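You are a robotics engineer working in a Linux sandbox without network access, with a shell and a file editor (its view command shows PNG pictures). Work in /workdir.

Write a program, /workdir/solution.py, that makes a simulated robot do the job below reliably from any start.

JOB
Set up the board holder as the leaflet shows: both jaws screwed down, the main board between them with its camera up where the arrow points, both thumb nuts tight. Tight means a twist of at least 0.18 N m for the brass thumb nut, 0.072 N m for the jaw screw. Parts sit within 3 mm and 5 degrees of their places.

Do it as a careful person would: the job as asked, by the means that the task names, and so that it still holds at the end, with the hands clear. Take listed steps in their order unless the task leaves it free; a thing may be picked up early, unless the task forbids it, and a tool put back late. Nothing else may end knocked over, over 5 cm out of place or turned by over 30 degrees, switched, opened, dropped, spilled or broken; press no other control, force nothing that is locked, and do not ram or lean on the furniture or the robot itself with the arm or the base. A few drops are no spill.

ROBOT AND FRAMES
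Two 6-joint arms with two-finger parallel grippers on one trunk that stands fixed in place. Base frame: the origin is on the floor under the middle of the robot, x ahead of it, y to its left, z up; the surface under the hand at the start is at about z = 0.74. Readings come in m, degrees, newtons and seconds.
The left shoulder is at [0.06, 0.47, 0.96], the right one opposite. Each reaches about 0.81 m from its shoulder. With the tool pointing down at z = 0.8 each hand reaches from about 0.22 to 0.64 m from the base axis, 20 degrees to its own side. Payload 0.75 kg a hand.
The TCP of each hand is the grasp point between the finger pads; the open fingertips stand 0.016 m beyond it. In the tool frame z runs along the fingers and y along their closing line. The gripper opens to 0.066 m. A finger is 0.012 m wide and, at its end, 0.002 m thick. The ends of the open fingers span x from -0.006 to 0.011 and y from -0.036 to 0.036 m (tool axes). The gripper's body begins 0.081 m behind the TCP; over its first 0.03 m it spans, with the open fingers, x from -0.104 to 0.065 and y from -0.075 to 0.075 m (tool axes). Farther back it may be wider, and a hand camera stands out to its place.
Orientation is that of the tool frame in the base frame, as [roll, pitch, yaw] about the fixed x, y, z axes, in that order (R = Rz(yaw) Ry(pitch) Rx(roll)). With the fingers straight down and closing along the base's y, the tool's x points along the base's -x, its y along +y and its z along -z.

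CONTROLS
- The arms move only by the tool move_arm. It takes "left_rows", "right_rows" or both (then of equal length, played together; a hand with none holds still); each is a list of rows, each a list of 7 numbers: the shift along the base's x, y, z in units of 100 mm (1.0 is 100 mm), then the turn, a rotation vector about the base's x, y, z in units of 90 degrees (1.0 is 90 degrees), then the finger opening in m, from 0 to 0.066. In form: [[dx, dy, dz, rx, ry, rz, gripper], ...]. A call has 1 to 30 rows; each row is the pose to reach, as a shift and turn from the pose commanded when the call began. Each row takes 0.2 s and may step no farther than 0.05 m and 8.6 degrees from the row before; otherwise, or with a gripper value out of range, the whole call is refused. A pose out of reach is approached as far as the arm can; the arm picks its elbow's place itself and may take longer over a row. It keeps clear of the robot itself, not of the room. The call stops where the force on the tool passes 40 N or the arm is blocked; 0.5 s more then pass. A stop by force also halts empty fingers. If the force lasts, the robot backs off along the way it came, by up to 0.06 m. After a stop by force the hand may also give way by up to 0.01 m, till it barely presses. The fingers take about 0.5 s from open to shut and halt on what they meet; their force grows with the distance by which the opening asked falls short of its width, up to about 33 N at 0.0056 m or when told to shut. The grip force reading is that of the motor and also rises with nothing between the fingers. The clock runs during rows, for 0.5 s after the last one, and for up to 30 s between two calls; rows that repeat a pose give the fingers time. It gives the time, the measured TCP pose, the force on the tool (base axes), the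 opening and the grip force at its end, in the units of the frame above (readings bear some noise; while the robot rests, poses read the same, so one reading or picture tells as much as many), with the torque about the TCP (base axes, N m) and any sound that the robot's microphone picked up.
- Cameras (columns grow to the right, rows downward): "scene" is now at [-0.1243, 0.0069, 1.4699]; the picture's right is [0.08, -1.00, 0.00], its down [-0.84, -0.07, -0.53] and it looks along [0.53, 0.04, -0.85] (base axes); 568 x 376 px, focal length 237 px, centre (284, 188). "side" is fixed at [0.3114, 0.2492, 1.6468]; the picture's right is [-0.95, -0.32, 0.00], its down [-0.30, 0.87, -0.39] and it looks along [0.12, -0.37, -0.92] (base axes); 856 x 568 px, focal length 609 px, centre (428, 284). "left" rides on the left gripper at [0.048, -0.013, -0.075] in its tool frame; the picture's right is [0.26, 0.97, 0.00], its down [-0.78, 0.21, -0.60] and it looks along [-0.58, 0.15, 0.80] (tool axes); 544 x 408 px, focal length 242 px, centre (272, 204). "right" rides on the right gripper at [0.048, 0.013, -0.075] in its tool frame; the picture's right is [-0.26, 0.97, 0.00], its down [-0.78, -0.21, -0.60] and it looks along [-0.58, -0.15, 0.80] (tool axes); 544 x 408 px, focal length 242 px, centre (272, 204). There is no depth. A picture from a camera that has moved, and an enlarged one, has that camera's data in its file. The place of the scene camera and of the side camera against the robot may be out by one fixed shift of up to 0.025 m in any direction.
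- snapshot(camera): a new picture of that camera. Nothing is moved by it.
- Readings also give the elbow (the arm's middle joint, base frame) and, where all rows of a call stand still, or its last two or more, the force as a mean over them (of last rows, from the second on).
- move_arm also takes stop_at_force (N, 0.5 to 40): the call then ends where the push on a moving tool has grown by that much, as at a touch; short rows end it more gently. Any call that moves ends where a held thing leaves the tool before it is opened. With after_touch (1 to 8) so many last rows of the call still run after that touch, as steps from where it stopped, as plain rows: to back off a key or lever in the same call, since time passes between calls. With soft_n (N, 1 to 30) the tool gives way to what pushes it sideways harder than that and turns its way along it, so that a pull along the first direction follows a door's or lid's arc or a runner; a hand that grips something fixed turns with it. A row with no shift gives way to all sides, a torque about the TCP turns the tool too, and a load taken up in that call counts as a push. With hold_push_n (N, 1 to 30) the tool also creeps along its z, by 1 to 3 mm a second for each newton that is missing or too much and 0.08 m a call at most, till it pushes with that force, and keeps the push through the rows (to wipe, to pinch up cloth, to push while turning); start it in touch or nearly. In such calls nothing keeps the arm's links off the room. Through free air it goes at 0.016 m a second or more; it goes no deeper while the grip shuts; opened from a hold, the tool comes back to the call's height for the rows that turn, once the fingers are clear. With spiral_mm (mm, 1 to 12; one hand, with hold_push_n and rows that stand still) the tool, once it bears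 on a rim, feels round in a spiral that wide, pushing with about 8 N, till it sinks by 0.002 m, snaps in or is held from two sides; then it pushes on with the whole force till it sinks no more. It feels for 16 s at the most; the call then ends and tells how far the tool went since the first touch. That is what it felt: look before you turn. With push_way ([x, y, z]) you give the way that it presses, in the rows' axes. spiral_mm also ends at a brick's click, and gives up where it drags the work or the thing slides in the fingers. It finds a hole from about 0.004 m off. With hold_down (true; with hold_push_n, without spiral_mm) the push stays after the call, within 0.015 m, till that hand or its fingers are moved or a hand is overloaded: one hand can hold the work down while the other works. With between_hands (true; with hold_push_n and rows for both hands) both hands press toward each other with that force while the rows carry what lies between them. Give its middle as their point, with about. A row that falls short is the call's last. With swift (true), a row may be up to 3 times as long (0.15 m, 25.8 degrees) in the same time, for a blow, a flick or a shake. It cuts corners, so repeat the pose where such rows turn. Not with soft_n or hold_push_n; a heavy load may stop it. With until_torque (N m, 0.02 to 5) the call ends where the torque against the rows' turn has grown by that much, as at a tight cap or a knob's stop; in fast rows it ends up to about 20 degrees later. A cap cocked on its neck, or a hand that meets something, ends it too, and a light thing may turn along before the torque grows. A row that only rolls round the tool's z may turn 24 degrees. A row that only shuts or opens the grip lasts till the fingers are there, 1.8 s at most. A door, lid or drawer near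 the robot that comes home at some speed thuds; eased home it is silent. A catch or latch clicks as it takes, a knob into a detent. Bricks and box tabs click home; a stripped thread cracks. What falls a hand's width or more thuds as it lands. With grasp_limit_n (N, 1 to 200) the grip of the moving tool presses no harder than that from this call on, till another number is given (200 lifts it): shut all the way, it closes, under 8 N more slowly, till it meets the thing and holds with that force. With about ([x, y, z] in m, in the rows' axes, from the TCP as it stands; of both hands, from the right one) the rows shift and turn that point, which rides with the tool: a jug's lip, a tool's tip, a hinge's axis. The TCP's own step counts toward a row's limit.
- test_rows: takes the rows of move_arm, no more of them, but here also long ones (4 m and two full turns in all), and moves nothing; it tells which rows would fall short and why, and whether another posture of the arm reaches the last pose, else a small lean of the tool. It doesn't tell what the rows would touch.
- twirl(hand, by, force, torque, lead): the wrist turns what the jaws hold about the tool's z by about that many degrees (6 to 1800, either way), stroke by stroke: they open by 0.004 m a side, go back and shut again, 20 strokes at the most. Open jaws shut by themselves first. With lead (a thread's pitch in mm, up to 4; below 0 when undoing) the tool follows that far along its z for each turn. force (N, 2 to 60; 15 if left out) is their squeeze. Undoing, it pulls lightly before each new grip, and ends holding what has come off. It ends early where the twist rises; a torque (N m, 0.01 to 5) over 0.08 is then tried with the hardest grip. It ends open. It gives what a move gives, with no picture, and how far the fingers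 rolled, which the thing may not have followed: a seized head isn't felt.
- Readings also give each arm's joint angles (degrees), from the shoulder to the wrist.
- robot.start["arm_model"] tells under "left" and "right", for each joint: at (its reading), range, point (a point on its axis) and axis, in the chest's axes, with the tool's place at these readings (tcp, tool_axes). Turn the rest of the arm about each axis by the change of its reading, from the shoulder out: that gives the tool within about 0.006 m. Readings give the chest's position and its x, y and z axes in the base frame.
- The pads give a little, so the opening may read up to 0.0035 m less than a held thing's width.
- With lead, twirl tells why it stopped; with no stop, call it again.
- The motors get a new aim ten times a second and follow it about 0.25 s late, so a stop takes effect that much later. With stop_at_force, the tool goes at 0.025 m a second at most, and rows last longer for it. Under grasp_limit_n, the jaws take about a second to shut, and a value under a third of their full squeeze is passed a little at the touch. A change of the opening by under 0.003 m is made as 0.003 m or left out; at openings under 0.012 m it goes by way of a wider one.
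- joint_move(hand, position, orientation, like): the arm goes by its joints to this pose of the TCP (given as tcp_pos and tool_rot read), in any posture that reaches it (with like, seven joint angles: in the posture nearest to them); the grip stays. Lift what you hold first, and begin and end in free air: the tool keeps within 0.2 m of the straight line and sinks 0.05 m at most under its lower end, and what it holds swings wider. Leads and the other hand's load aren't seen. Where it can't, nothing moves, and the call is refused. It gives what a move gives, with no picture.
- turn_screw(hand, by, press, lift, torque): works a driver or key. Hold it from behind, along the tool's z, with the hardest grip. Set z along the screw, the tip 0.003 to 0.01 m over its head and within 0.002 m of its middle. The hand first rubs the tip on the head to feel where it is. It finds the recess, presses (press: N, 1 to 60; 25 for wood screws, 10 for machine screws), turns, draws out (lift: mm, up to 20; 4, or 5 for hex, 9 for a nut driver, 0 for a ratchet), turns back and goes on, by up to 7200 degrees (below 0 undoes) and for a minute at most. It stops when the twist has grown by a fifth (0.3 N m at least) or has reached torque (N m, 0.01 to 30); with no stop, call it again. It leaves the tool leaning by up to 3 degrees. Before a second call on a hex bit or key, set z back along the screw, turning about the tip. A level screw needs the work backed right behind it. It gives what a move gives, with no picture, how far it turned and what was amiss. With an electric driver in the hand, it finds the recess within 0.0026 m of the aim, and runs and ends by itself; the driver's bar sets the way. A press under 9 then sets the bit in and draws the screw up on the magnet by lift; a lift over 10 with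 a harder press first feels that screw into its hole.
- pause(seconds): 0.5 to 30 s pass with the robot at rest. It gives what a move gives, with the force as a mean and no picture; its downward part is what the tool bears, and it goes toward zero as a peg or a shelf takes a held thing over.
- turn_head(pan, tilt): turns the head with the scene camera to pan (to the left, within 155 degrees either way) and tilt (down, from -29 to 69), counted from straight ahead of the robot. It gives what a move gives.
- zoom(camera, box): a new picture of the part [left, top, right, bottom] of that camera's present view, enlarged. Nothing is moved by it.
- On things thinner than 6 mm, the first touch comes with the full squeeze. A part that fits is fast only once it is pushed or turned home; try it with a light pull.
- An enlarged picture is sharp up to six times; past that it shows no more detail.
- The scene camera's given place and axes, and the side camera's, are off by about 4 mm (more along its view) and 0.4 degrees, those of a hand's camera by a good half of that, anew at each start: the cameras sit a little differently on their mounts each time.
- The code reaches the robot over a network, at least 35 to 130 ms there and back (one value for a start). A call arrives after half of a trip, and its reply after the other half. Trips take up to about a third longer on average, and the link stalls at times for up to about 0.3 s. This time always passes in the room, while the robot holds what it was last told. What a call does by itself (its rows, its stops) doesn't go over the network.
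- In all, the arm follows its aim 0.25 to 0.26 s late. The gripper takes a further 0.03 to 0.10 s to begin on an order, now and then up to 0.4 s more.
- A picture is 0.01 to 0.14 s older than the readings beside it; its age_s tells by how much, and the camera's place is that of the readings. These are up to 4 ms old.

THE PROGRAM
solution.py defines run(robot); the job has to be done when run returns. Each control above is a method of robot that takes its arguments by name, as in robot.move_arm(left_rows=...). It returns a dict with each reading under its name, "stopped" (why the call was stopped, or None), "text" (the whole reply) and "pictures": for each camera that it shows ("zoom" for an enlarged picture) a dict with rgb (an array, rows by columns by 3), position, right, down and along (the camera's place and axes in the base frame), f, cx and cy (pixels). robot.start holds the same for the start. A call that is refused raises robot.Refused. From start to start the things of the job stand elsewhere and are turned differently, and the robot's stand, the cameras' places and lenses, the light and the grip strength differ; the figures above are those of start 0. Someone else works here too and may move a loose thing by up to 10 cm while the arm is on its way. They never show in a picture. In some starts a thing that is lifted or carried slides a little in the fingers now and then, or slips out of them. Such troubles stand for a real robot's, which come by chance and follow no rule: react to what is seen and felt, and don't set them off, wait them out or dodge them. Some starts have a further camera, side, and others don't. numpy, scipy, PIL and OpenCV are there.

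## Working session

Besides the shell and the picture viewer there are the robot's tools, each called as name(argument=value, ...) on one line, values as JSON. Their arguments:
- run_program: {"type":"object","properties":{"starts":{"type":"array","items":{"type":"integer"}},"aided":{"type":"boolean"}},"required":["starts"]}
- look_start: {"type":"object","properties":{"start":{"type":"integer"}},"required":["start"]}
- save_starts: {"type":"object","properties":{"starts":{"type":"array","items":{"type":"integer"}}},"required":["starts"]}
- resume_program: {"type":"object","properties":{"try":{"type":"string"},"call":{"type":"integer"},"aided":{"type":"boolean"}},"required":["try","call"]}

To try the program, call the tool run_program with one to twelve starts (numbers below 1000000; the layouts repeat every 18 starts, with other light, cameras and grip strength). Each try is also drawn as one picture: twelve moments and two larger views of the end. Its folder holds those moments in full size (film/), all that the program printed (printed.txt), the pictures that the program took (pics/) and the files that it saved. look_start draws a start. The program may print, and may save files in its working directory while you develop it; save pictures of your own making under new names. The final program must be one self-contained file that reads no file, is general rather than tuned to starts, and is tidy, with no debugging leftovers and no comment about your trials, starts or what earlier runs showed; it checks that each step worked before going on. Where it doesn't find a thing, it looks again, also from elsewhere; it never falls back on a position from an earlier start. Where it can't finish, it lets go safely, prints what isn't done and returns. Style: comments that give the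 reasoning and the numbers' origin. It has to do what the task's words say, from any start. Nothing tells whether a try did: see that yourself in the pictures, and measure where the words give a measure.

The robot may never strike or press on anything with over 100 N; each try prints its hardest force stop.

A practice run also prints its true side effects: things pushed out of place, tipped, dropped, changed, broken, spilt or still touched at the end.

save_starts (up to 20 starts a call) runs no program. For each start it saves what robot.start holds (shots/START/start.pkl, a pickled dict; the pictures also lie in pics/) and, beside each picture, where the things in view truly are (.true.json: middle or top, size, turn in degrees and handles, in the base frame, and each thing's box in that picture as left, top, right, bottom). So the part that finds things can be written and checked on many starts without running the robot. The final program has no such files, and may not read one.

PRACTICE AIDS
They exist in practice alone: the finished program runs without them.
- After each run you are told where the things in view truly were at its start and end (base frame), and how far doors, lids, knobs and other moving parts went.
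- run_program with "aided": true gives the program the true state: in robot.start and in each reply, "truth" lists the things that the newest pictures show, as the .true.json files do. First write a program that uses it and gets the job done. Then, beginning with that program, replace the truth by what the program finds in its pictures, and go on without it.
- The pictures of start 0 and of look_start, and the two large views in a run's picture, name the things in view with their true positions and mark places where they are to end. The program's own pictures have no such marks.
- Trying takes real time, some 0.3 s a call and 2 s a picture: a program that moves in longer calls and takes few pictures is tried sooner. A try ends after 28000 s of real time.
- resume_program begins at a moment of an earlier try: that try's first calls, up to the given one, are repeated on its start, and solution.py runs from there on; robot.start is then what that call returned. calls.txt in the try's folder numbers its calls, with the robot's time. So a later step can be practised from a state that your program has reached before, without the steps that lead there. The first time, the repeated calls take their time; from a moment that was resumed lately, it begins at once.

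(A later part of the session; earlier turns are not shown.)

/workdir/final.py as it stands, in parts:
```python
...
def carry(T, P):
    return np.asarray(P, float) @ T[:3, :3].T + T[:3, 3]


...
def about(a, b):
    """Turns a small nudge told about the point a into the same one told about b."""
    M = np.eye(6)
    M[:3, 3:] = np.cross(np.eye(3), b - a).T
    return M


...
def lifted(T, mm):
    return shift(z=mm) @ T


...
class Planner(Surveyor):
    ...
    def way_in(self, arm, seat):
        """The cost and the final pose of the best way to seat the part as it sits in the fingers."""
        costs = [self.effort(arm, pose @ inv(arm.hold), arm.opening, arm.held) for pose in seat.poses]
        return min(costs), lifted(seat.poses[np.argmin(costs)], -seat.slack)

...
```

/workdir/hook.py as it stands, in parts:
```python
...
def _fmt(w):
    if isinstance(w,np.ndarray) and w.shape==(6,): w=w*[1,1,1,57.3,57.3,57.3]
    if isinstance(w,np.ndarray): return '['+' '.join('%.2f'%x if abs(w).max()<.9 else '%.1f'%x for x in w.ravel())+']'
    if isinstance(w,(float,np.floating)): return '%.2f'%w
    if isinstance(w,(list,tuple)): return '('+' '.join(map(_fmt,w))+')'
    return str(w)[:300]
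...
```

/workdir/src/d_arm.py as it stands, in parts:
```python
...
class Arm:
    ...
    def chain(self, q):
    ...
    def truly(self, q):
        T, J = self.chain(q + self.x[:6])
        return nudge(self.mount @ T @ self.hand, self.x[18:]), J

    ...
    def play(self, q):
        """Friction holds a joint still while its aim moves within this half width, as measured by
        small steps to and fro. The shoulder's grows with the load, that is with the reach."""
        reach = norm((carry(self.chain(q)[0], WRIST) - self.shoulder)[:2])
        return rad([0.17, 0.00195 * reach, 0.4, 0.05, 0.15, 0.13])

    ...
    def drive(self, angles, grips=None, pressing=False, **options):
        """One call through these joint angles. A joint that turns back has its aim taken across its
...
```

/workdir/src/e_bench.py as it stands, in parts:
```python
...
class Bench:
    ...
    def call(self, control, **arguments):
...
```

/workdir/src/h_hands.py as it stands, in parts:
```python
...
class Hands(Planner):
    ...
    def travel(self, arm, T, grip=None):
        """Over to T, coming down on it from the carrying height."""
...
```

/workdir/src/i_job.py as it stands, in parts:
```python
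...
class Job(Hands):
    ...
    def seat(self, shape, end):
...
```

```bash
cd /workdir && cat src/h_hands.py; cat dev.py
```

```text
# ----------------------------------------------------------------------------------------------
# Handling: taking a part, setting it into its seat, and turning it
# ----------------------------------------------------------------------------------------------

LEVEL = (0.006, 0.006)   # radians by which a part that stands flat may seem to tilt


class Hands(Planner):
    def check(self, arm, reply=None):
        if arm.held and arm.width < arm.gripped - 4:
            arm.held = None
            raise Trouble("it slipped out of the fingers")
        if reply and reply["stopped"]:
            raise Trouble("the %s arm was stopped: %s" % (arm.side, reply["stopped"]))

    def rise(self, arm):
        """Straight up to the carrying height, or by the shoulder alone at the end of the reach."""
        low = min([lowest(gripper(round(arm.width)), arm.pose)]
                  + [lowest(thing.shape.solids, thing.pose) for thing in [arm.held] if thing])
        lack = TABLE + CARRY - low
        if lack > 8 and arm.outline(lifted(arm.pose, lack)) is not None:
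            self.check(arm, arm.go(lifted(arm.pose, lack / 4), lifted(arm.pose, lack)))
        elif lack > 8:
            self.check(arm, arm.drive([arm.q - np.eye(6)[1] * lack / 700 * k for k in (0.3, 1)]))

    def travel(self, arm, T, grip=None):
        """Over to T, coming down on it from the carrying height."""
        for other in self.arms:
            if other is not arm:
                self.park(other)
        self.rise(arm)
        low = min([lowest(gripper(round(arm.width)), T)]
                  + [lowest(thing.shape.solids, T @ arm.hold) for thing in [arm.held] if thing])
        over = lifted(T, max(0.0, TABLE + CARRY - low))
        over = over if arm.outline(over) is not None else lifted(T, max(0.0, TABLE + STUD_TOP + 5 - low))
        arm.parked = False
        self.check(arm, arm.drive(self.route(arm, over) + [arm.joints(P) for P in between(over, T, 20)], grip))

    def park(self, arm):
        """Beside the mat, out of the head's view and of the other arm's way."""
        if not arm.parked:
            self.rise(arm)
            self.check(arm, arm.drive(self.route(arm, frame(posture(0, 0), (300, arm.sign * 400, 980)))))
            arm.parked = True

    def find_fingers(self, arm, view, reach):
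        """The fingers' outline tells where the hand's camera truly sits against them."""
        view.blockers, tool = [], inv(arm.eye)
        seen = fit(view, fingers_shape(arm.width), tool, reach, (tool, spread(2.5, rad(0.3))))
        self.note("eye", seen.share, gap(inv(seen.pose), arm.eye)[:3])
        if seen.share > 0.85:
            arm.eye = inv(seen.pose)

    def outlooks(self, arm, point, distance, swings):
        """Poses from which the hand's camera sees a point, one for each swing round it that is in reach."""
        bearing, probe, found = np.arctan2(*(point - arm.shoulder)[1::-1]), Thing(HOLDER, None), []
        for swing in swings:
            # The fingers hide the middle of the picture, so the point is put a little under it.
            axes = [posture(bearing + swing, lean) for lean in rad([10, 20, 30, 40])]
            poses = [frame(R, point - R @ (arm.eye[:3, 3] + distance * unit([-0.42, arm.sign * 0.08, 0.9]))) for R in axes]
            costs = [self.effort(arm, T, OPEN, probe) + 99 * (self.room(shift(25) @ T, OPEN)[1] < 19) for T in poses]
            found += [poses[np.argmin(costs)]] * bool(min(costs) < 20)
        return found

    def calibrate(self, arm):
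        """Looks at the holder from three sides, from so far off that no error can bring a knock."""
        good = 0
        for T in self.outlooks(arm, carry(self.holder.pose, UP * PLATE), 220, rad([0, 35, -35, 70, -70])):
            if good < 3:
                self.travel(arm, T, OPEN)
                good += self.register(self.picture(arm), 15 if good else 60)
        if not good:
            raise Trouble("the %s hand's camera doesn't make out the holder" % arm.side)
        arm.calibrated = True

    def spot(self, arm, thing, mm):
        """Finds a loose part in the hand's picture, within so many mm of where it should be."""
        mounted = thing.base in [self.holder, *self.fitted]
        base = thing if mounted else thing.base or thing   # a screw in its block is found by the block
        if mounted:
            self.register(self.picture(arm))
            mm = 1.0
        view = self.picture(arm, thing.middle, 2 * base.shape.solids[0].radius + 4 * mm + 20)
        tilt = (0.04, 0.04) if base.shape is BOARD or mounted else LEVEL
        seen = self.match(view, base, (mm, mm, min(mm, 1.5)), (*tilt, mm / 60), 4 * mm * (mm > 3))
        self.note("spot", seen.share, gap(seen.place, base.pose), view=view, things=[(base, seen.place)])
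        if seen.good:
            thing.pose, base.pose = seen.place @ inv(base.pose) @ thing.pose, seen.place
        if not seen.good or base is not thing and self.match(view, thing, 0.4, (0.03, 0.03, 0.001)).share < 0.5:
            thing.base = None
            raise Trouble("it isn't where it was")

    def inspect(self, arm, view):
        """Finds how the part sits in the fingers. It can slide and swing between the pads only."""
        thing, pads = arm.held, arm.pose @ shift(*TIP - UP * 2)
        loose = (1.5, 0.4, 1.5), (0.02, 0.06, 0.03), pads
        seen = self.match(view, thing, *loose[:2], axes=pads)
        if seen.share < 0.8:
            slides = [frame(exp([0, swing, 0]), (x, 0, z)) for swing in rad(np.arange(-36, 37, 9))
                      for x, z in ((0, 0), (4, 0), (-4, 0), (0, 4))]
            seen = self.recognise(view, thing, [pads @ slide @ inv(pads) @ thing.pose for slide in slides], *loose)
        self.note("held", seen.share, seen.count, gap(seen.place, thing.pose), view=view, things=[(thing, seen.place)])
        if seen.good:
            arm.hold = inv(arm.pose) @ seen.place
            arm.update()
        return seen.good

    def close_up(self, arm):
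        return self.picture(arm, arm.held.middle, 3 * arm.held.shape.solids[0].radius + 20)

    def home_in(self, arm, T, slack, tries=6):
        """Creeps till the fingertips are within the slack of T: across, along the closing line, up."""
        closing = unit(T[:3, 1] * (1, 1, 0))
        axes = np.array([np.cross(closing, UP), closing, UP])
        unheeded = 0.0   # the way down that was asked for in vain
        for _ in range(tries):
            miss = axes @ (carry(arm.pose, TIP) - carry(T, TIP))
            if (np.abs(miss) < slack).all():
                break
            before = carry(arm.pose, TIP)[2]
            self.check(arm, arm.creep(T, TIP))
            unheeded = unheeded + miss[2] if abs(carry(arm.pose, TIP)[2] - before) < 0.3 else 0.0
            if unheeded > 8:
                raise Trouble("something is under the fingers")

    def touch(self, arm, height, depth, step=1.3, expected=1.2):
        """Feels down by short steps till height() is -depth (True) or the hand is held up (False).
        Two steps that it doesn't follow make a push of about 3 N. Higher than a touch is expected,
        a joint's play is the likelier cause, and that is at most five steps wide."""
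        idle = 0
        while height() > -depth:
            if idle >= (2 if height() < expected else 6):
                return False
            before = height()
            self.check(arm, arm.press(0, 0, -step))
            idle = idle + 1 if before - height() < 0.3 * step else 0
        return True

    def pick(self, arm, thing, grasp):
        def at(z):
            return lifted(thing.pose @ grasp.pose, z)

        self.travel(arm, at(45), grasp.opening)
        self.spot(arm, thing, 6)
        self.check(arm, arm.go(at(30), at(15)))
        self.spot(arm, thing, 1.5)
        self.check(arm, arm.go(at(8)))
        side = (grasp.opening - grasp.width) / 2 - 1.5
        if thing.shape is BOARD or tilt_of(thing.pose) > 1:   # so low that the tips have to touch down
            self.home_in(arm, at(4), (1.0, min(side, 1.5), 2.5))
            self.touch(arm, lambda: carry(arm.pose, TIP)[2] - carry(at(0), TIP)[2], 0.8, 1.0)
        else:
            self.home_in(arm, at(4), (2.0, min(side, 2.0), 3.0), 3)
            self.home_in(arm, at(0), (1.3, 1.5, 1.3))
        miss = inv(arm.pose) @ at(0)
        arm.pinch(0)
        self.note("grip", gap(miss, np.eye(4)), arm.width, arm.squeeze)
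        if not -4 < arm.width - grasp.width < 2.5:
            arm.pinch(grasp.opening)
            raise Trouble("the fingers didn't get hold of it")
        # Closing centres the part between the pads and squares it up to them.
        arm.held, arm.gripped, arm.opening, thing.base = thing, arm.width, grasp.opening, None
        arm.hold = shift(*(carry(miss, TIP) - TIP) * (1, 0, 1)) @ inv(grasp.pose)
        arm.update()
        self.check(arm, arm.go(*(lifted(arm.pose, z) for z in (3, 7, 12, 18, 25, 34))))
        if not self.inspect(arm, self.close_up(arm)):
            self.rise(arm)   # against another background
            if not self.inspect(arm, self.close_up(arm)):
                raise Trouble("it doesn't sit in the fingers as it should")

    def let_go(self, arm):
        arm.ease()
        arm.pinch(arm.opening)
        arm.held = None
        arm.go(lifted(arm.pose, 6), lifted(arm.pose, 25))

    def put(self, arm, seat):
        """Sets the held part into its seat; it stays in the fingers. The joints jitter by about
        1 mm, more than the holes' clearance, so the part is touched down and slid till it drops in."""
        thing = arm.held
        cost, pose = self.way_in(arm, seat)
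        if cost == np.inf:
            raise Trouble("it can't be set down as it sits in the fingers")
        bottom = carry(pose, seat.point)
        mouth = bottom + UP * seat.entry

        def at(z):
            return shift(*(mouth - bottom + UP * z)) @ pose @ inv(arm.hold)

        def off():
            return carry(thing.pose, seat.point) - mouth

        def height():
            return off()[2]

        def look(anew=False):
            if anew or thing.shape is not SCREW:
                self.register(self.picture(arm))
            view = self.picture(arm, mouth + UP * 9, 70) if thing.shape is SCREW else self.close_up(arm)
            self.inspect(arm, view)
            if seat.guide.shape is JAW:   # the hole is the jaw's, and the jaw can shift on its stud
                seen = self.match(view, seat.guide, 0.7, (*LEVEL, 0.02))
                self.note("guide", seen.share, gap(seen.place, seat.guide.pose))
                mouth[:] = carry(seen.place if seen.good else seat.guide.pose, (HOLE_X - JAW_X, 0, JAW_HIGH))

        self.travel(arm, at(20))
        if seat.guide is None:
            self.check(arm, arm.go(at(10), at(5)))
            self.touch(arm, height, 8, 1.5, 2.5)
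            return
        look(True)
        caught = min(2.8, seat.entry - 1.5)   # deeper than any chamfer or error of sight
        for attempt in range(5):
            self.check(arm, arm.go(at(8)))
            look(True)
            for _ in range(4):
                self.check(arm, arm.creep(at(4), carry(arm.hold, seat.point)))
                if norm(off()[:2]) < 0.7:
                    break
            self.note(" aim", off())
            for slide in range(13):
                if slide % 4 == 0:
                    if self.touch(arm, height, caught):
                        break
                    look()
                self.note(" slide", off())
                self.check(arm, arm.sway(-0.8 * off()[:2] / max(1.0, norm(off()[:2])), carry(arm.hold, seat.point)))
                if height() < -caught:
                    break
            self.note("caught?", off())
            if height() < -caught:
                break
        else:
            raise Trouble("it doesn't go in")
        # Down the stud or the hole, centred anew wherever it sticks.
        for attempt in range(4):
            if thing.shape is SCREW:
                look()
            self.check(arm, arm.go(*(at(z) for z in np.arange(height() - 1, seat.slack + 4 - seat.entry, -5)),
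                                   at(min(height() - 0.5, seat.slack + 3 - seat.entry))))
            self.touch(arm, height, seat.entry - seat.slack + 2.5 * (not seat.slack), 1.6, 2 - seat.entry)
            self.note("down", off(), seat.entry)
            if height() < seat.slack + 2 - seat.entry:
                break

    def gauge(self, arm, thing, pose, mm, turn, anew=True):
        """Looks at a part on the holder that should be at about this pose."""
        if anew:
            self.register(self.picture(arm))
        view = self.picture(arm, carry(pose, thing.shape.solids[0].middle), 3 * thing.shape.solids[0].radius + 20)
        seen = self.recognise(view, thing, [lifted(pose, z) for z in (0, -1.5, 1.5, 3, 5, 8)], mm, turn)
        self.note("gauge", seen.share, gap(seen.place, pose), view=view, things=[(thing, seen.place)])
        return seen

    def ready(self, arm):
        if not arm.calibrated:
            self.calibrate(arm)


class Turning:
    """Runs a screw or a thumb nut down its thread by strokes of the fingers, and tightens it."""

    def __init__(self, hands, thing):
        self.hands, self.thing, self.nut = hands, thing, thing.shape is NUT
        # M6 and M5. The twists asked of the wrist lie over the task's, since it reads them roughly.
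        self.pitch, self.torque, self.width, self.opening = (
            (1.0, 0.23, 2 * NUT_R, 39) if self.nut else (0.8, 0.08, 2 * HEAD_R, 21))
        self.home, self.axis = TABLE + DECK + (1 if self.nut else -SHANK), shift(*thing.pose[:2, 3])
        self.arm, self.lean, self.first, self.last = hands.sweep(thing, *self.span(self.home), self.opening)

    @property
    def left(self):
        """How far it still has to go down."""
        return self.thing.pose[2, 3] - self.home

    def span(self, z):
        """From the fingertips' height up to the top of what they hold, for the part at z."""
        if self.nut:
            return z + 6, z + NUT_HIGH
        return max(z + SHANK - 2.5, TABLE + DECK + 0.2), z + SHANK + HEAD

    def at(self, heading, z=0.0):
        return shift(z=z) @ self.axis @ pinch_pose(0, 0, *self.span(self.thing.pose[2, 3]), heading, self.lean)

    def measure(self, anew=True):
        seen = self.hands.gauge(self.arm, self.thing, self.thing.pose, (0.25, 0.25, 1.0), (0.01, 0.01, 0.001), anew)
        if seen.good:
            self.thing.pose = lifted(self.axis, max(self.home, seen.place[2, 3]))
        return seen

    def recess(self):
        """The look of the screw's cross, as a pattern to compare with another."""
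        seen = self.measure(False)
        x, y = np.meshgrid(*[np.arange(-2.75, 2.8, 0.25)] * 2)
        P = seen.place[:3, 3] + np.stack([x, y, 0 * x + SHANK + HEAD - 0.3], -1)
        light = np.log(seen.view.colour(seen.view.pixel(carry(inv(seen.view.camera), P))).sum(-1) + 60)
        detail = (cv2.GaussianBlur(light, (0, 0), 1.0) - cv2.GaussianBlur(light, (0, 0), 4.0))[np.hypot(x, y) < 2.3]
        return unit(detail - detail.mean()) * seen.good

    def stroke(self, first, last, careful):
        """One grip and turn. Tells how far the fingers turned with a good hold, and whether the
        twist stopped them."""
        hands, arm = self.hands, self.arm
        slack = (2.2, 2.0, 2.0) if self.nut else (0.8, 1.5, 1.5) if careful else (1.3, 1.8, 1.3)
        if not self.nut and self.left < 2.2:   # little of the head's side is left, so the tips touch down
            hands.home_in(arm, self.at(first, 3.5), (*slack[:2], 2.0), 5 if careful else 3)
            hands.touch(arm, lambda: carry(arm.pose, TIP)[2] - carry(self.at(first), TIP)[2], -0.6, 1.2)
        else:
            hands.home_in(arm, self.at(first), slack, 3)
        miss = carry(inv(flat(*carry(self.at(first), TIP), first)), carry(arm.pose, TIP))
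        arm.pinch(0)
        before, stopped, holds, w = arm.pose, "", self.holds(), arm.width
        if holds:
            # It follows the thread, 1 mm ahead, which keeps a light push on it.
            turns = np.arange(0, first - last + 0.01, rad(5 if careful else 7.5))[1:]
            poses = [self.at(first - turn, -1 - self.pitch * turn / 2 / np.pi) for turn in turns]
            twist = {} if careful and not self.nut else {"until_torque": self.torque}
            stopped = arm.follow(poses, pressing=True, **twist)["stopped"] or ""
            holds = self.holds()
        turned = wrap(yaw_of(before @ inv(arm.pose)) - 1.5) + 1.5
        hands.note("stroke", careful, deg(turned), miss, w, arm.width, stopped[28:50])
        self.thing.pose = lifted(self.thing.pose, -min(self.left, self.pitch * turned / 2 / np.pi))
        arm.ease()
        arm.pinch(self.opening)
        back = np.linspace(first - turned, first, int(abs(deg(turned)) / 7.5) + 2)
        hands.check(arm, arm.follow([self.at(heading, 2.0 if self.nut else 4.0) for heading in back]))
        return turned * holds, holds and "torque" in stopped

    def holds(self):
        """The pads give by 1.2 to 1.8 mm on a good hold."""
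        return -2.0 < self.arm.width - self.width < 0.5

    def run_down(self):
        since, lowest_yet, idle = 0.0, self.left, 0
        for _ in range(80):
            turned, stopped = self.stroke(self.first, self.last, False)
            since += turned
            if since > rad(300) or stopped or not turned or self.left < 0.1:
                if self.measure().good and self.left < (0.8 if stopped else 0.4):
                    return
                idle = 0 if self.left < lowest_yet - 0.3 else idle + 1
                since, lowest_yet = 0.0, min(lowest_yet, self.left) if not idle else lowest_yet
                if idle > 7:
                    break
        raise Trouble("it doesn't run down its thread")

    def make_tight(self):
        """Short, well aimed strokes. The wrist feels the nut's twist. The screw's is too small for
        that, but the pads slip on its head only at about 0.1 N m: it is tight when its cross stays
        put under full strokes, and several of them make up for a poor hold."""
        middle, half = (self.first + self.last) / 2, min(rad(20), (self.first - self.last) / 2)
        self.hands.check(self.arm, self.arm.follow(
            [self.at(heading, 4) for heading in np.linspace(self.first, middle + half, 12)]))
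        firm, cross = 0, None if self.nut else self.recess()
        for _ in range(24):
            turned, stopped = self.stroke(middle + half, middle - half, True)
            if self.nut:
                firm = firm + 1 if stopped else firm * (not turned)
            else:
                before, cross = cross, self.recess()
                firm += turned > half and before @ cross > 0.75
                self.hands.note("cross", before @ cross)
            if firm >= (2 if self.nut else 7):
                return
        raise Trouble("it can't be felt to be tight")

    def tighten(self):
        self.hands.ready(self.arm)
        self.arm.opening = self.opening
        for heading in (self.last, self.first):   # looks from both ends set the arm's model right
            self.hands.travel(self.arm, self.at(heading, 22), self.opening)
            self.measure()
        self.arm.go(self.at(self.first, 10), self.at(self.first, 4))
        self.run_down()
        self.make_tight()
        self.arm.go(lifted(self.arm.pose, 6), lifted(self.arm.pose, 22))
        if self.measure().good and self.left > 1:
            raise Trouble("it is stuck short of its seat")
"""loads the source parts for offline work"""
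import glob,pickle,sys,os,time,json
for _f in sorted(glob.glob('/workdir/src/[a-y]_*.py')): exec(compile(open(_f).read(),_f,'exec'))
from PIL import Image
np.set_printoptions(precision=2,suppress=True,linewidth=200)
def draw(view,items,sc=1,crop=None,text=''):
    im=cv2.resize(np.clip(view.rgb,0,255).astype(np.uint8),None,fx=sc,fy=sc,interpolation=cv2.INTER_CUBIC)
    for it in items:
        shape,pose=it[:2];others=it[2] if len(it)>2 else ()
        gr=max(1,shape.rough*view.f/norm(pose[:3,3]));fd=find_edges(view,shape,pose,round(2*gr),others)
        if fd is None: continue
        off=misfit(view,pose,fd)[0]
        for u,o in zip(view.pixel(carry(pose,fd[0][:,:3])),off):
            cv2.circle(im,tuple(((u*sc-.5)*16).astype(int)),14,(0,255,0) if abs(o)<gr else (255,0,0),-1,cv2.LINE_AA,4)
    if crop is not None: im=im[int(crop[1]*sc):int(crop[3]*sc),int(crop[0]*sc):int(crop[2]*sc)].copy()
    cv2.putText(im,text,(4,14),0,.5,(255,0,255),1)
    return im
def sheet(ims,cols,out='/tmp/a.png'):
    h=max(i.shape[0] for i in ims);w=max(i.shape[1] for i in ims)
    M=np.zeros((h*((len(ims)+cols-1)//cols),w*cols,3),np.uint8)
    for k,i in enumerate(ims): M[k//cols*h:k//cols*h+i.shape[0],k%cols*w:k%cols*w+i.shape[1]]=i
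    Image.fromarray(M).save(out)
def loadpic(path):
    p=json.load(open(path[:-4]+'.json'));p={k:np.array(v) if isinstance(v,list) else v for k,v in p.items()}
    p['rgb']=np.array(Image.open(path).convert('RGB'));return p
def rectify(view,pose,xs,ys,z,res):
    X,Y=np.meshgrid(np.arange(xs[0],xs[1],1/res),np.arange(ys[1],ys[0],-1/res))
    return np.clip(view.colour(view.pixel(carry(pose,np.stack([X,Y,X*0+z],-1)))),0,255).astype(np.uint8)
LAY={0:(486,-28),1:(387,-78),2:(387,-78),9:(387,-78),3:(536,25),5:(536,25),17:(536,25),4:(537,-127),6:(436,22),7:(536,-78),14:(536,-78),8:(437,-78),10:(437,-28),11:(586,-78),15:(586,-78),12:(486,-77),13:(536,-28),16:(486,73)}
def P6(T): return np.r_[T[:3,3],deg(yaw_of(T)),deg(tilt_of(T))].round(1)
def G6(A,B): return (gap(A,B)*[1,1,1,57.3,57.3,57.3]).round(2)
def tip_at(p,heading,lean):
    R=posture(heading,lean);return frame(R,np.asarray(p)-R@TIP)
def txt(r): return [l for l in r['text'].split('\n') if not l.startswith(('left','right','clock','chest','head'))]
def HL(T):
    y=T[:3,1];h=np.arctan2(-y[0],y[1]);return '(h%d l%d)'%(deg(h),deg(np.arctan2(T[:3,2]@[np.cos(h),np.sin(h),0],-T[2,2])))
def dump(path,obj,robot):
    names={id(v):k for k,v in globals().items() if isinstance(v,(Shape,type)) and getattr(v,'__module__','')==Shape.__module__}
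    names[id(robot)]='robot'
    class P(pickle.Pickler):
        def persistent_id(s,o): return ('view',0,o.f,o.c,o.told,o.size) if isinstance(o,View) else names.get(id(o))
    with open(path,'wb') as f: P(f).dump(obj)
def undump(path,robot=None):
    class U(pickle.Unpickler):
        def persistent_load(s,n):
            if isinstance(n,tuple):
                v=View.__new__(View);v.f,v.c,v.told,v.size=n[2:];v.arm=None;v.blockers=[];v.rgb=None;return v
            return robot if n=='robot' else globals()[n]
    return U(open(path,'rb')).load()
```

```bash
cd /workdir && awk '/^c1(7[0-9]|8[0-9]|9[0-9]) |^c2[0-9][0-9] /' runs/047_start26/log.txt | cut -c1-150 | head -90
```

```text
c175 grip [-0.27 -0.82 -0.66 0.30 0.14 -0.21] 7.70 33.00
c177 held 0.85 73 [1.6 1.1 -0.2 1.2 -2.6 0.7] #18
c177 == put right [439.1 -159.9 753.0] t=191/151
c181 reg r True [-0.15 -0.19 0.26 0.10 0.25 -0.04] (h-105 l26)
c182 held 0.84 56 [0.27 0.26 0.27 -0.26 -0.23 -0.12] #19
c182 guide 1.00 [0.03 -0.50 -0.63 0.00 -0.02 0.02]
c184 reg r True [0.01 0.14 0.10 0.01 0.05 -0.01] (h-106 l25)
c185 held 0.85 73 [-0.36 -0.70 -0.44 -0.42 0.19 0.04] #20
c185 guide 1.00 [0.10 -0.36 -0.29 -0.01 -0.13 0.10]
c189  aim [0.2 -2.1 2.2]
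c196 held 0.93 74 [0.5 1.0 0.5 1.1 -0.4 0.0] #21
c196 guide 0.97 [0.13 -0.03 -0.30 0.01 -0.10 0.17]
c196  slide [4.8 2.2 0.3]
c197  slide [4.6 1.5 0.4]
c198  slide [4.6 1.5 0.5]
c199  slide [3.8 0.1 0.6]
c203 held 0.89 73 [0.17 0.38 0.27 0.11 -0.07 -0.02] #22
c203 guide 0.97 [0.10 -0.12 -0.25 0.00 -0.16 0.15]
c203  slide [4.3 1.2 0.5]
c204  slide [4.1 0.8 0.8]
c205  slide [4.1 0.7 0.8]
c206  slide [4.1 0.7 0.8]
c210 held 0.87 71 [-0.00 -0.08 -0.04 -0.05 -0.04 -0.02] #23
c210 guide 0.98 [0.13 -0.18 -0.30 0.02 -0.12 0.11]
c210  slide [4.3 1.2 0.5]
c211  slide [4.0 0.6 0.8]
c212  slide [3.9 0.5 0.8]
c213  slide [3.6 0.3 0.9]
c217 held 0.88 75 [0.5 -0.2 0.0 -0.1 -1.6 -0.7] #24
c217 guide 0.98 [0.41 -0.30 -0.43 -0.03 -0.17 0.14]
c217  slide [3.6 0.7 0.4]
c218 caught? [3.0 0.3 0.5]
c220 reg r True [0.15 -0.18 0.23 -0.03 -0.01 -0.04] (h-104 l26)
c221 held 0.87 76 [-0.5 -1.1 -0.4 -1.6 0.6 0.1] #25
c221 guide 0.94 [0.15 -0.32 -0.31 -0.02 -0.10 0.09]
c225  aim [0.9 -3.1 2.0]
c229 held 0.89 73 [0.3 0.6 0.2 1.0 -0.3 -0.0] #26
c229 guide 0.96 [0.25 -0.10 0.13 0.08 -0.19 0.14]
c229  slide [2.2 -1.1 0.1]
c230  slide [2.0 -1.7 0.2]
c231  slide [2.2 -1.2 0.1]
c232  slide [2.3 -1.1 0.1]
c236 held 0.90 74 [-0.05 -0.06 0.18 -0.89 0.46 0.09] #27
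c236 guide 0.97 [0.28 -0.37 -0.20 -0.01 -0.14 0.05]
c236  slide [3.8 1.2 0.4]
c237  slide [3.5 0.9 0.5]
c238  slide [3.5 0.9 0.5]
c239  slide [3.5 0.9 0.5]
c243 held 0.88 73 [0.15 0.14 0.09 0.14 -0.33 -0.11] #28
c243 guide 0.98 [0.66 -0.40 -0.02 0.11 -0.02 -0.13]
c243  slide [2.3 0.7 0.5]
c244  slide [1.6 0.4 0.5]
c245  slide [1.5 0.4 0.5]
c246  slide [1.4 0.4 0.5]
c250 held 0.82 68 [0.6 -0.2 -0.0 0.3 -2.2 -0.9] #29
c250 guide 0.98 [0.24 -0.40 -0.25 -0.01 -0.19 0.08]
c250  slide [1.8 0.1 0.2]
c251 caught? [1.3 -0.3 0.6]
c253 reg r True [0.06 0.26 -0.22 0.04 0.04 -0.04] (h-104 l26)
c254 held 0.87 71 [0.5 0.3 -0.0 1.0 -1.4 -0.5] #30
c254 guide 0.95 [0.2 -0.8 0.9 0.6 -1.6 -1.7]
c258  aim [0.9 -3.4 0.1]
c262 held 0.79 66 [-0.5 0.5 0.1 2.2 1.1 0.6] #31
c262 guide 0.99 [-0.26 0.21 -0.36 -0.04 -0.22 -0.20]
c262  slide [0.2 -4.1 0.3]
c263  slide [-0.0 -4.9 0.3]
c264  slide [0.1 -5.0 0.3]
c265  slide [0.5 -4.5 0.2]
c269 held 0.89 73 [-1.0 -1.2 0.9 -5.4 3.9 1.1] #32
c269 guide 0.99 [-0.08 0.18 -0.46 0.01 -0.15 -0.26]
c269  slide [0.9 -2.8 0.7]
c270  slide [0.5 -3.5 1.1]
c271  slide [0.43 0.61 -0.66]
c272  slide [-0.01 0.88 -0.77]
c276 held 0.92 66 [0.4 -4.4 1.7 -12.6 -1.1 0.5] #33
c276 guide 0.98 [-0.12 -0.13 -0.56 0.01 -0.20 -0.25]
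c276  slide [0.4 -2.8 0.6]
c277  slide [0.3 -3.0 0.9]
c278  slide [0.2 -2.3 0.7]
c279  slide [-0.10 -0.20 -0.46]
c283 caught? [-2.4 -0.7 -8.4]
c284 held 0.90 57 [-2.1 -10.8 10.6 -41.7 10.5 2.7] #34
c284 guide 0.96 [-0.18 -0.20 -0.46 -0.00 -0.12 -0.07]
c287 down [2.1 -7.1 -8.3] 12.80
c290 == sits right screw [439.1 -159.9 753.0] t=295/247
c291 reg r True [0.11 0.13 -0.03 -0.04 0.28 0.07] (h-105 l-31)
c292 gauge 0.18 [-0.2 0.4 1.4 0.2 1.5 0.0] #35
c294 reg r True [-0.04 -0.20 -0.11 -0.04 0.08 0.01] (h-105 l-31)
c295 gauge 0.27 [0.7 -1.1 -1.9 0.7 0.3 0.0] #36
c296 !! sits it isn't to be seen in its place
```

```bash
cd /workdir && awk '/^c1(6[0-9]|7[0-9]|8[0-9]|9[0-9]) |^c2[0-9][0-9] /' runs/047_start28/log.txt | cut -c1-150 | head -60; ls runs/047_start26/*.pkl runs/047_start28/*.pkl
```

```text
c160 spot 0.91 [-0.00 -0.02 -0.26 -0.14 0.05 0.16] #17
c164 grip [-0.22 -0.04 0.12 0.05 0.02 -0.23] 7.90 32.30
c166 held 0.78 74 [-1.2 -0.7 0.2 -1.6 4.0 -0.7] #18
c166 == put left [437.0 -108.1 753.0] t=167/137
c169 reg l True [0.56 0.70 -0.18 0.15 -0.08 0.03] (h-59 l30)
c170 held 0.85 80 [0.35 -0.34 -0.22 -0.29 -0.43 -0.10] #19
c170 guide 1.00 [0.06 -0.08 -0.37 0.04 0.08 0.10]
c172 reg l True [-0.26 0.17 0.05 0.02 0.01 0.01] (h-59 l30)
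c173 held 0.74 67 [0.8 -0.7 -0.8 1.0 -0.1 -0.4] #20
c173 guide 1.00 [0.07 -0.03 -0.32 0.18 0.06 0.13]
c176  aim [-0.1 -0.5 3.0]
c186 held 0.80 64 [-0.18 0.14 0.22 -0.36 -0.03 0.07] #21
c186 guide 0.99 [-0.13 -0.01 -0.27 0.26 -0.08 0.15]
c186  slide [0.6 -3.4 -0.8]
c187  slide [2.1 -4.1 -0.9]
c188  slide [2.1 -4.1 -0.9]
c189  slide [2.1 -3.9 -0.9]
c193 held 0.80 69 [-1.1 1.0 0.8 -0.0 0.8 0.3] #22
c193 guide 0.99 [0.07 -0.02 -0.37 0.20 -0.07 0.14]
c193  slide [-0.5 -2.2 0.0]
c194  slide [0.1 -1.9 -0.1]
c195  slide [0.2 -1.9 -0.1]
c196  slide [-0.1 -1.3 -0.2]
c200 held 0.81 70 [-0.32 -0.01 0.23 -0.30 0.73 0.33] #23
c200 guide 0.96 [-0.15 0.13 -0.14 0.22 -0.09 0.11]
c200  slide [-0.6 -1.9 -0.0]
c201  slide [0.6 -2.1 -0.4]
c202  slide [0.1 -1.5 -0.5]
c203  slide [0.1 -1.2 -0.4]
c207 held 0.83 74 [-0.4 -0.4 0.5 -1.6 0.7 0.6] #24
c207 guide 1.00 [0.06 0.03 -0.31 0.14 -0.11 0.09]
c207  slide [-0.8 -1.5 0.2]
c208 caught? [-0.53 -0.27 -0.27]
c210 reg l True [0.04 -0.10 0.18 -0.03 -0.02 0.01] (h-59 l28)
c211 held 0.75 52 [2.7 -6.0 1.4 -18.0 -8.5 -0.1] #25
c211 guide 0.88 [0.04 -0.32 -0.74 0.03 0.18 -0.43]
c211 !! put a pose is out of the left arm's reach
c211 == put left [340.9 -80.0 742.5] t=205/177
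c211 !! put it can't be set down as it sits in the fingers
c211 == put left [340.9 -80.0 742.5] t=205/177
c211 !! put it can't be set down as it sits in the fingers
c211 == put left [340.9 -80.0 742.5] t=205/177
c211 !! put it can't be set down as it sits in the fingers
c211 == put left [340.9 -80.0 742.5] t=205/178
c211 !! put it can't be set down as it sits in the fingers
c211 == put left [340.9 -80.0 742.5] t=205/178
c211 !! put it can't be set down as it sits in the fingers
c211 == put left [340.9 -80.0 742.5] t=205/178
c211 !! put it can't be set down as it sits in the fingers
c211 == put left [340.9 -80.0 742.5] t=205/178
c211 !! put it can't be set down as it sits in the fingers
c211 == put left [340.9 -80.0 742.5] t=205/178
c211 !! put it can't be set down as it sits in the fingers
c211 == put left [340.9 -80.0 742.5] t=205/178
c211 !! put it can't be set down as it sits in the fingers
c211 == put left [340.9 -80.0 742.5] t=205/179
c211 !! put it can't be set down as it sits in the fingers
c211 == put left [340.9 -80.0 742.5] t=205/179
c211 !! put it can't be set down as it sits in the fingers
c211 !! mount the screw can't be done
runs/047_start26/ck123_put.pkl
runs/047_start26/ck153_mount.pkl
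runs/047_start26/ck16_mount.pkl
runs/047_start26/ck177_put.pkl
runs/047_start26/ck320_put.pkl
runs/047_start26/ck346_tighten.pkl
runs/047_start26/ck42_put.pkl
runs/047_start26/ck548_mount.pkl
runs/047_start26/ck95_mount.pkl
runs/047_start28/ck119_put.pkl
runs/047_start28/ck144_mount.pkl
runs/047_start28/ck166_put.pkl
runs/047_start28/ck16_mount.pkl
runs/047_start28/ck211_put.pkl
runs/047_start28/ck43_put.pkl
runs/047_start28/ck90_mount.pkl
```

```bash
cd /workdir && cat > probe.py <<'E'
def probe(job,arm,seat):
    cost,pose=job.way_in(arm,seat)
    T=lifted(pose,seat.entry+25)@inv(arm.hold)
    job.travel(arm,T)
    pt=carry(arm.hold,seat.point)
    F,J=arm.truly(arm.q);J=(about(F[:3,3],carry(F,pt))@J)[:3]
    out=open('probe.txt','w')
    out.write('q %s play %s\nJ(mm/deg)\n%s\n'%(deg(arm.q),deg(arm.play(arm.q)),J*rad(1)))
    for j,step,n in ((1,.1,9),(4,.15,6),(3,.2,6),(0,.05,6),(2,.12,6)):
        for sg in (1,-1,1):
            rows=[]
            for k in range(n):
                q0=arm.q.copy()
                arm.drive([arm.goal+np.eye(6)[j]*rad(step)*sg],pressing=True)
                d=deg(arm.q-q0);o=d.copy();o[j]=0
                rows.append('%.2f%s'%(d[j],'' if norm(J@rad(o))<.15 else '(%d:%.2f)'%(np.abs(o*norm(J,axis=0)).argmax(),o[np.abs(o*norm(J,axis=0)).argmax()])))
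            out.write('j%d %+.2f: %s\n'%(j,step*sg,' '.join(rows)));out.flush()
E
echo /workdir/runs/047_start26/ck177_put.pkl > resume.txt; cat solution.py
```

```text
exec(open('/workdir/hook.py').read())
```

resume_program(try="047_start26", call=177)

```text
start 26: the program ran to its end; ended at 286 s after 102 calls; force stops 0; side effects: bh screw1 is still touched; picture: runs/048_start26/film.png
truly, at the start (base frame, m): blue holder jaw middle [0.426, 0.185, 0.748], turned -176.0 degrees; blue holder jaw middle [0.476, -0.284, 0.748], turned -30.0 degrees; green main board middle [0.317, -0.036, 0.742], turned -59.0 degrees; jaw screw middle [0.37, 0.155, 0.755], turned -90.0 degrees; jaw screw middle [0.37, 0.119, 0.755], turned -90.0 degrees; brass thumb nut middle [0.328, -0.216, 0.746], turned -89.0 degrees; brass thumb nut middle [0.42, -0.377, 0.746], turned -143.0 degrees; stubby screwdriver middle [0.308, 0.086, 0.756], turned -65.0 degrees; leaflet middle [0.721, -0.05, 0.873], turned -76.0 degrees
truly, at the end (base frame, m): blue holder jaw middle [0.435, -0.008, 0.762], turned 90.0 degrees; blue holder jaw middle [0.435, -0.147, 0.762], turned -90.0 degrees; green main board middle [0.317, -0.036, 0.742], turned -59.0 degrees; jaw screw middle [0.37, 0.155, 0.755], turned -90.0 degrees; jaw screw middle [0.417, -0.169, 0.791], turned 103.0 degrees; brass thumb nut middle [0.328, -0.216, 0.746], turned -89.0 degrees; brass thumb nut middle [0.42, -0.377, 0.746], turned -143.0 degrees; stubby screwdriver middle [0.308, 0.086, 0.756], turned -65.0 degrees; leaflet middle [0.721, -0.05, 0.873], turned -76.0 degrees
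```

```bash
cd /workdir && cat runs/048_start26/probe.txt
```

```text
q [ 44.3   51.36  56.73 -12.81  95.05 151.82] play [0.17 1.09 0.4  0.05 0.15 0.13]
J(mm/deg)
[[-5.24 -2.02 -3.79 -2.93 -2.71  0.17]
 [ 6.59 -1.98 -3.71  2.61 -2.61 -0.04]
 [ 0.   -8.38 -3.64 -0.82  1.36 -0.  ]]
j1 +0.10: -0.04(2:0.45) 0.16(0:-0.02) 0.18(2:0.10) 0.05(4:0.07) 0.11(2:-0.12) 0.03(2:0.09) 0.01(2:0.30) 0.02(2:0.16) 0.02
j1 -0.10: -0.33(4:0.07) -0.28(2:0.11) 0.05(2:-0.74) -0.03(4:0.05) 0.02(2:-0.08) -0.08(2:-0.21) -0.00(2:-0.13) 0.02(4:-0.13) -0.05(2:-0.33)
j1 +0.10: 0.40(2:0.15) 0.13(2:0.06) -0.01(2:0.08) 0.40(2:0.07) -0.00(2:0.04) -0.03(2:0.07) 0.04(4:-0.08) 0.03(4:-0.05) 0.11(2:0.20)
j4 +0.15: 0.13(1:0.10) 0.89(1:0.43) 0.08(2:-0.08) 0.08(1:0.06) -0.14(2:0.37) 0.24(1:0.05)
j4 -0.15: -0.21(2:-0.03) -0.20(2:0.26) -0.03(2:0.04) -0.23(1:0.11) -0.12(2:0.09) -0.44(2:0.12)
j4 +0.15: -0.03(2:0.32) 0.04(2:0.37) 0.01 -0.00(1:-0.03) 0.86(2:-0.50) 0.04(2:-0.07)
j3 +0.20: 0.26(4:0.38) 0.00 0.08(2:-0.15) 0.54(1:-0.06) 0.04(2:-0.05) -0.00
j3 -0.20: -0.00 -0.00 0.00 -0.22(2:-0.08) -0.37(4:-0.13) -0.00
j3 +0.20: -0.00 0.04 0.24(2:0.11) 0.04(4:-0.11) 0.14(2:-0.14) 0.39(2:-0.39)
j0 +0.05: 0.14(3:0.11) 0.11(2:-0.11) 0.00 0.01 0.07 0.30(3:-0.13)
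j0 -0.05: -0.42(3:0.22) -0.01 -0.01(2:-0.13) 0.03(2:0.08) -0.02 -0.01
j0 +0.05: 0.03(2:0.09) 0.00 0.05 0.13(1:0.08) 0.02(3:0.19) 0.00
j2 +0.12: 0.07(1:-0.03) 0.33(4:-0.24) 0.52(0:0.10) 0.00 -0.21(4:0.48) 0.00
j2 -0.12: -0.07(4:-0.44) 0.05(1:-0.05) -0.32(4:0.07) -0.53(4:0.19) 0.02(1:0.07) 0.00
j2 +0.12: 1.34(4:-0.29) 0.07(1:-0.03) 0.10(1:0.05) 0.11 0.07(1:-0.04) 0.00
```

```bash
cd /workdir && cat > probe.py <<'E'
def probe(job,arm,seat):
    cost,pose=job.way_in(arm,seat)
    T=lifted(pose,seat.entry+35)@inv(arm.hold)
    job.travel(arm,T)
    out=open('probe.txt','w')
    out.write('%s %s %s\n'%(LAST['right_tcp_pos'],LAST['right_tool_rot'],LAST['right_joint angles']))
    def series(name,rowss):
        out.write(name+'\n')
        for rows in rowss:
            q0=arm.q.copy();p0=arm.told[:3,3].copy();t0=LAST['clock']
            job.call('move_arm',right_rows=[[x/100,y/100,z/100,0,0,0,0] for x,y,z in rows])
            out.write('  %s %s %.2f\n'%(_fmt(arm.told[:3,3]-p0),' '.join('%5.2f'%x for x in deg(arm.q-q0)),LAST['clock']-t0));out.flush()
    series('zero',[[(0,0,0)]]*4)
    series('zero x8',[[(0,0,0)]*8]*2)
    series('tiny',[[(0.01,0,0)],[(-0.01,0,0)]]*3)
    series('0.1',[[(0.1,0,0)],[(-0.1,0,0)]]*3)
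    series('0.5',[[(0.5,0,0)],[(-0.5,0,0)]]*3)
    series('0.5 up',[[(0.5,0,0)]]*12)
E
```

```text
(no output)
```

resume_program(try="047_start26", call=177)

```text
start 26: the program ran to its end; ended at 234 s after 39 calls; force stops 0; side effects: bh screw1 is still touched; picture: runs/049_start26/film.png
truly, at the start (base frame, m): blue holder jaw middle [0.426, 0.185, 0.748], turned -176.0 degrees; blue holder jaw middle [0.476, -0.284, 0.748], turned -30.0 degrees; green main board middle [0.317, -0.036, 0.742], turned -59.0 degrees; jaw screw middle [0.37, 0.155, 0.755], turned -90.0 degrees; jaw screw middle [0.37, 0.119, 0.755], turned -90.0 degrees; brass thumb nut middle [0.328, -0.216, 0.746], turned -89.0 degrees; brass thumb nut middle [0.42, -0.377, 0.746], turned -143.0 degrees; stubby screwdriver middle [0.308, 0.086, 0.756], turned -65.0 degrees; leaflet middle [0.721, -0.05, 0.873], turned -76.0 degrees
truly, at the end (base frame, m): blue holder jaw middle [0.435, -0.008, 0.762], turned 90.0 degrees; blue holder jaw middle [0.435, -0.147, 0.762], turned -90.0 degrees; green main board middle [0.317, -0.036, 0.742], turned -59.0 degrees; jaw screw middle [0.37, 0.155, 0.755], turned -90.0 degrees; jaw screw middle [0.436, -0.167, 0.815], turned 101.0 degrees; brass thumb nut middle [0.328, -0.216, 0.746], turned -89.0 degrees; brass thumb nut middle [0.42, -0.377, 0.746], turned -143.0 degrees; leaflet middle [0.721, -0.05, 0.873], turned -76.0 degrees; stubby screwdriver middle [0.308, 0.086, 0.756], turned -65.0 degrees
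```

```bash
cd /workdir && cat runs/049_start26/probe.txt
```

```text
[0.4335, -0.1655, 0.8361] [-179.9, 26.8, 74.0] [44.4, 51.2, 0.0, 55.6, -12.9, 96.7, 151.6]
zero
  [0.00 -0.10 -0.10] -0.01 -0.01  0.04 -0.00 -0.03 -0.00 0.90
  [0.00 -0.10 -0.10] -0.01 -0.01  0.04 -0.00 -0.03 -0.00 0.80
  [-0.10 -0.10 -0.20]  0.02  0.06 -0.05 -0.04  0.08  0.01 0.80
  [0.00 -0.10 -0.10] -0.01 -0.01  0.04 -0.00 -0.03 -0.00 0.90
zero x8
  [0.00 0.00 0.00]  0.00 -0.00  0.00  0.00 -0.00 -0.00 2.20
  [0.00 -0.20 -0.30]  0.00  0.07 -0.04 -0.05  0.06  0.00 2.30
tiny
  [-0.10 -0.10 -0.10] -0.03  0.02 -0.01  0.08  0.04 -0.02 0.80
  [0.00 0.00 -0.10]  0.00  0.01  0.00  0.00 -0.01  0.00 0.90
  [0.00 -0.10 -0.20]  0.01  0.08 -0.08 -0.04  0.09  0.00 0.80
  [0.00 0.00 -0.10]  0.00  0.01  0.00  0.00 -0.01  0.00 0.90
  [0.00 -0.10 0.00] -0.01 -0.02  0.03 -0.00 -0.02 -0.00 0.80
  [0.00 0.00 -0.10]  0.00  0.01  0.00  0.00 -0.01  0.00 0.90
0.1
  [-0.10 -0.10 -0.10] -0.00 -0.03  0.08  0.00 -0.05  0.01 0.80
  [-0.6 -0.8 -1.0] -0.02  0.03  0.20 -0.01 -0.01  0.04 0.90
  [0.00 -0.10 0.00] -0.01 -0.02  0.03 -0.00 -0.02 -0.00 0.80
  [-0.10 -0.10 -0.10] -0.00 -0.03  0.07  0.00 -0.05  0.01 0.90
  [0.00 0.00 -0.10] -0.00  0.01  0.00  0.00 -0.01  0.00 0.80
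  [0.00 -0.10 0.00]  0.01  0.06 -0.09 -0.05  0.12 -0.00 0.90
0.5
  [0.00 0.00 0.00]  0.00  0.00  0.00  0.00  0.00  0.00 0.80
  [0.10 0.00 0.00] -0.01  0.02 -0.04 -0.00  0.02 -0.01 0.90
  [0.10 0.10 0.10] -0.02 -0.05  0.05  0.04 -0.09 -0.01 0.80
  [0.00 0.00 0.00]  0.00  0.00  0.00  0.00  0.00  0.00 0.90
  [0.10 0.00 0.00] -0.01  0.02 -0.04 -0.00  0.02 -0.01 0.80
  [0.00 0.00 0.00] -0.00 -0.00  0.00 -0.00  0.00  0.00 0.80
0.5 up
  [0.00 0.00 -0.10]  0.00  0.01  0.00  0.00 -0.01  0.00 0.90
  [0.70 -0.10 0.30] -0.04  0.06 -0.18 -0.07  0.08  0.02 0.80
  [0.10 0.00 0.10] -0.01  0.01 -0.04 -0.00  0.03 -0.01 0.90
  [1.1 1.1 1.7] -0.01  0.08 -0.56  0.03  0.26 -0.03 0.80
  [0.00 0.00 -0.10]  0.02  0.09 -0.12 -0.04  0.12  0.00 0.90
  [0.20 -0.20 0.00] -0.04  0.02 -0.04  0.02  0.03  0.05 0.80
  [0.30 -0.30 -0.10] -0.04  0.01  0.00 -0.02 -0.02 -0.04 0.80
  [0.30 -0.20 0.20] -0.04  0.00 -0.05 -0.02  0.03 -0.04 0.90
  [0.80 0.20 -0.30] -0.06  0.13 -0.22  0.02 -0.01 -0.07 0.80
  [0.10 0.00 0.00] -0.01  0.02 -0.04 -0.00  0.02 -0.01 0.90
  [0.60 -0.50 0.00] -0.08  0.02 -0.04 -0.03  0.00 -0.08 0.80
  [0.10 -0.20 0.00] -0.02 -0.02  0.03 -0.01 -0.02 -0.02 0.90
```

```bash
cd /workdir && cat > probe.py <<'E'
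def probe(job,arm,seat):
    cost,pose=job.way_in(arm,seat)
    T=lifted(pose,seat.entry+50)@inv(arm.hold)
    job.travel(arm,T)
    out=open('probe.txt','w')
    C=arm.told.copy();q00=arm.q.copy()
    r=job.call('joint_move',hand='right',position=LAST['right_tcp_pos'],orientation=LAST['right_tool_rot'])
    out.write('after joint_move %s dq %s %s\n'%(G6(arm.told,C),deg(arm.q-q00),txt(r)))
    st={'aim':q00.copy()}
    def to(aims):
        C=arm.chain(st['aim'])[0]
        rows=[[*(gap(arm.chain(a)[0],C)/np.repeat([100,np.pi/2],3)),0] for a in aims]
        job.call('move_arm',right_rows=np.array(rows).tolist());st['aim']=aims[-1]
    E=np.eye(6)
    for dither in (0,1):
        for j,step,n in ((2,.2,9),(4,.2,6),(1,.3,10)):
            for sg in (1,-1):
                rows=[]
                for k in range(n):
                    q0=arm.q.copy()
                    a=st['aim']+E[j]*rad(step)*sg
                    to([a+E[5]*rad(x) for x in ((1.5,-1.5,1.5,-1.5,1.5,-1.5,0) if dither else (0,))])
                    d=deg(arm.q-q0);o=d.copy();o[j]=0;o[5]=0
                    m=np.abs(o).argmax()
                    rows.append('%.2f%s'%(d[j],'' if abs(o[m])<.12 else '(%d:%.2f)'%(m,o[m])))
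                out.write('d%d j%d %+.2f: %s | %s\n'%(dither,j,step*sg,' '.join(rows),deg(arm.q-st['aim'])));out.flush()
E
```

```text
(no output)
```

resume_program(try="047_start26", call=177)

```text
start 26: the program ran to its end; ended at 347 s after 104 calls; force stops 0; side effects: bh screw1 is still touched; picture: runs/050_start26/film.png
truly, at the start (base frame, m): blue holder jaw middle [0.426, 0.185, 0.748], turned -176.0 degrees; blue holder jaw middle [0.476, -0.284, 0.748], turned -30.0 degrees; green main board middle [0.317, -0.036, 0.742], turned -59.0 degrees; jaw screw middle [0.37, 0.155, 0.755], turned -90.0 degrees; jaw screw middle [0.37, 0.119, 0.755], turned -90.0 degrees; brass thumb nut middle [0.328, -0.216, 0.746], turned -89.0 degrees; brass thumb nut middle [0.42, -0.377, 0.746], turned -143.0 degrees; stubby screwdriver middle [0.308, 0.086, 0.756], turned -65.0 degrees; leaflet middle [0.721, -0.05, 0.873], turned -76.0 degrees
truly, at the end (base frame, m): blue holder jaw middle [0.435, -0.008, 0.762], turned 90.0 degrees; blue holder jaw middle [0.435, -0.147, 0.762], turned -90.0 degrees; green main board middle [0.317, -0.036, 0.742], turned -59.0 degrees; jaw screw middle [0.37, 0.155, 0.755], turned -90.0 degrees; jaw screw middle [0.43, -0.167, 0.817], turned 103.0 degrees; brass thumb nut middle [0.328, -0.216, 0.746], turned -89.0 degrees; brass thumb nut middle [0.42, -0.377, 0.746], turned -143.0 degrees; stubby screwdriver middle [0.308, 0.086, 0.756], turned -65.0 degrees; leaflet middle [0.721, -0.05, 0.873], turned -76.0 degrees
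```

```bash
cd /workdir && cat runs/050_start26/probe.txt
```

```text
after joint_move [-0.6  -0.7  -2.7  -0.24  0.26 -0.09] dq [-0.02  0.28  0.09  0.03 -0.    0.06] []
d0 j2 +0.20: 0.36(4:-0.16) 0.05(1:0.34) 0.29(4:-0.14) 0.04 0.56 0.04 -0.01 0.33 0.37 | [-0.01  0.69  0.32  0.05 -0.25  0.01]
d0 j2 -0.20: -0.01 -0.26(4:0.18) -0.12 -0.42 -0.05 -0.51(4:0.14) 0.10(4:-0.26) -0.07 -0.41(4:0.20) | [-0.01  0.83  0.38  0.22  0.07  0.02]
d0 j4 +0.20: -0.00 0.01 0.22 0.04(2:0.30) -0.03(2:0.21) 0.21(2:-0.15) | [-0.03  0.87  0.77  0.15 -0.69  0.01]
d0 j4 -0.20: -0.08 0.31(2:-0.49) 0.02 -0.12(2:-0.23) -0.14(2:-0.20) -0.13 | [-0.02  0.89 -0.01  0.16  0.36  0.02]
d0 j1 +0.30: 0.07(4:-0.31) 0.12(2:0.24) 0.07 0.48 0.07(2:0.46) 0.23 0.30(2:0.13) 0.04 0.47 0.13 | [-0.01 -0.14  0.93  0.1  -0.5   0.16]
d0 j1 -0.30: -0.02(2:0.21) 0.03(4:0.34) 0.01(4:-0.23) 0.03(2:-0.29) -0.06 0.05 -0.07 -0.12(4:-0.17) -0.16 -0.02(2:-0.43) | [-0.03  2.53  0.04  0.12  0.15  0.05]
d1 j2 +0.20: 0.34(1:-0.39) 0.42(1:-0.19) 0.33(4:-0.32) -0.25(4:0.39) 0.05 0.24 0.45(4:-0.13) -0.00 0.44(4:-0.32) | [-0.02  1.59  0.26  0.09 -0.13 -0.04]
d1 j2 -0.20: -0.04 -0.06 -0.58(4:0.22) -0.25(4:0.14) -0.29 0.39(4:-0.46) -0.47(4:0.32) 0.02(4:-0.29) -0.44(4:0.42) | [ 0.02  1.42  0.32  0.11  0.17 -0.28]
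d1 j4 +0.20: -0.16 0.55(2:-0.14) 0.04 0.01(2:0.29) 0.06 0.30 | [ 0.02  1.28  0.58  0.11 -0.23 -0.15]
d1 j4 -0.20: 0.33(2:-0.59) -0.49 -0.32(2:0.31) -0.27(2:0.18) -0.09 -0.12(2:-0.27) | [ 0.04  1.18  0.26  0.12  0.01 -0.16]
d1 j1 +0.30: 0.03 0.13(4:0.19) 0.24(4:0.15) 0.09(4:-0.60) 0.25(4:0.20) 0.46(2:-0.21) 0.53(2:-0.26) 0.07(2:0.74) 0.16(2:-0.19) 0.19 | [ 0.03  0.32  0.73  0.11 -0.17 -0.16]
d1 j1 -0.30: 0.10(2:-0.20) 0.04 -0.04(2:0.17) -0.00(2:-0.25) -0.16(2:0.27) -0.07(2:-0.43) -0.37(2:0.36) -0.28 -0.50(2:-0.13) 0.02(2:-0.20) | [ 0.04  2.06  0.24  0.07  0.04 -0.05]
```

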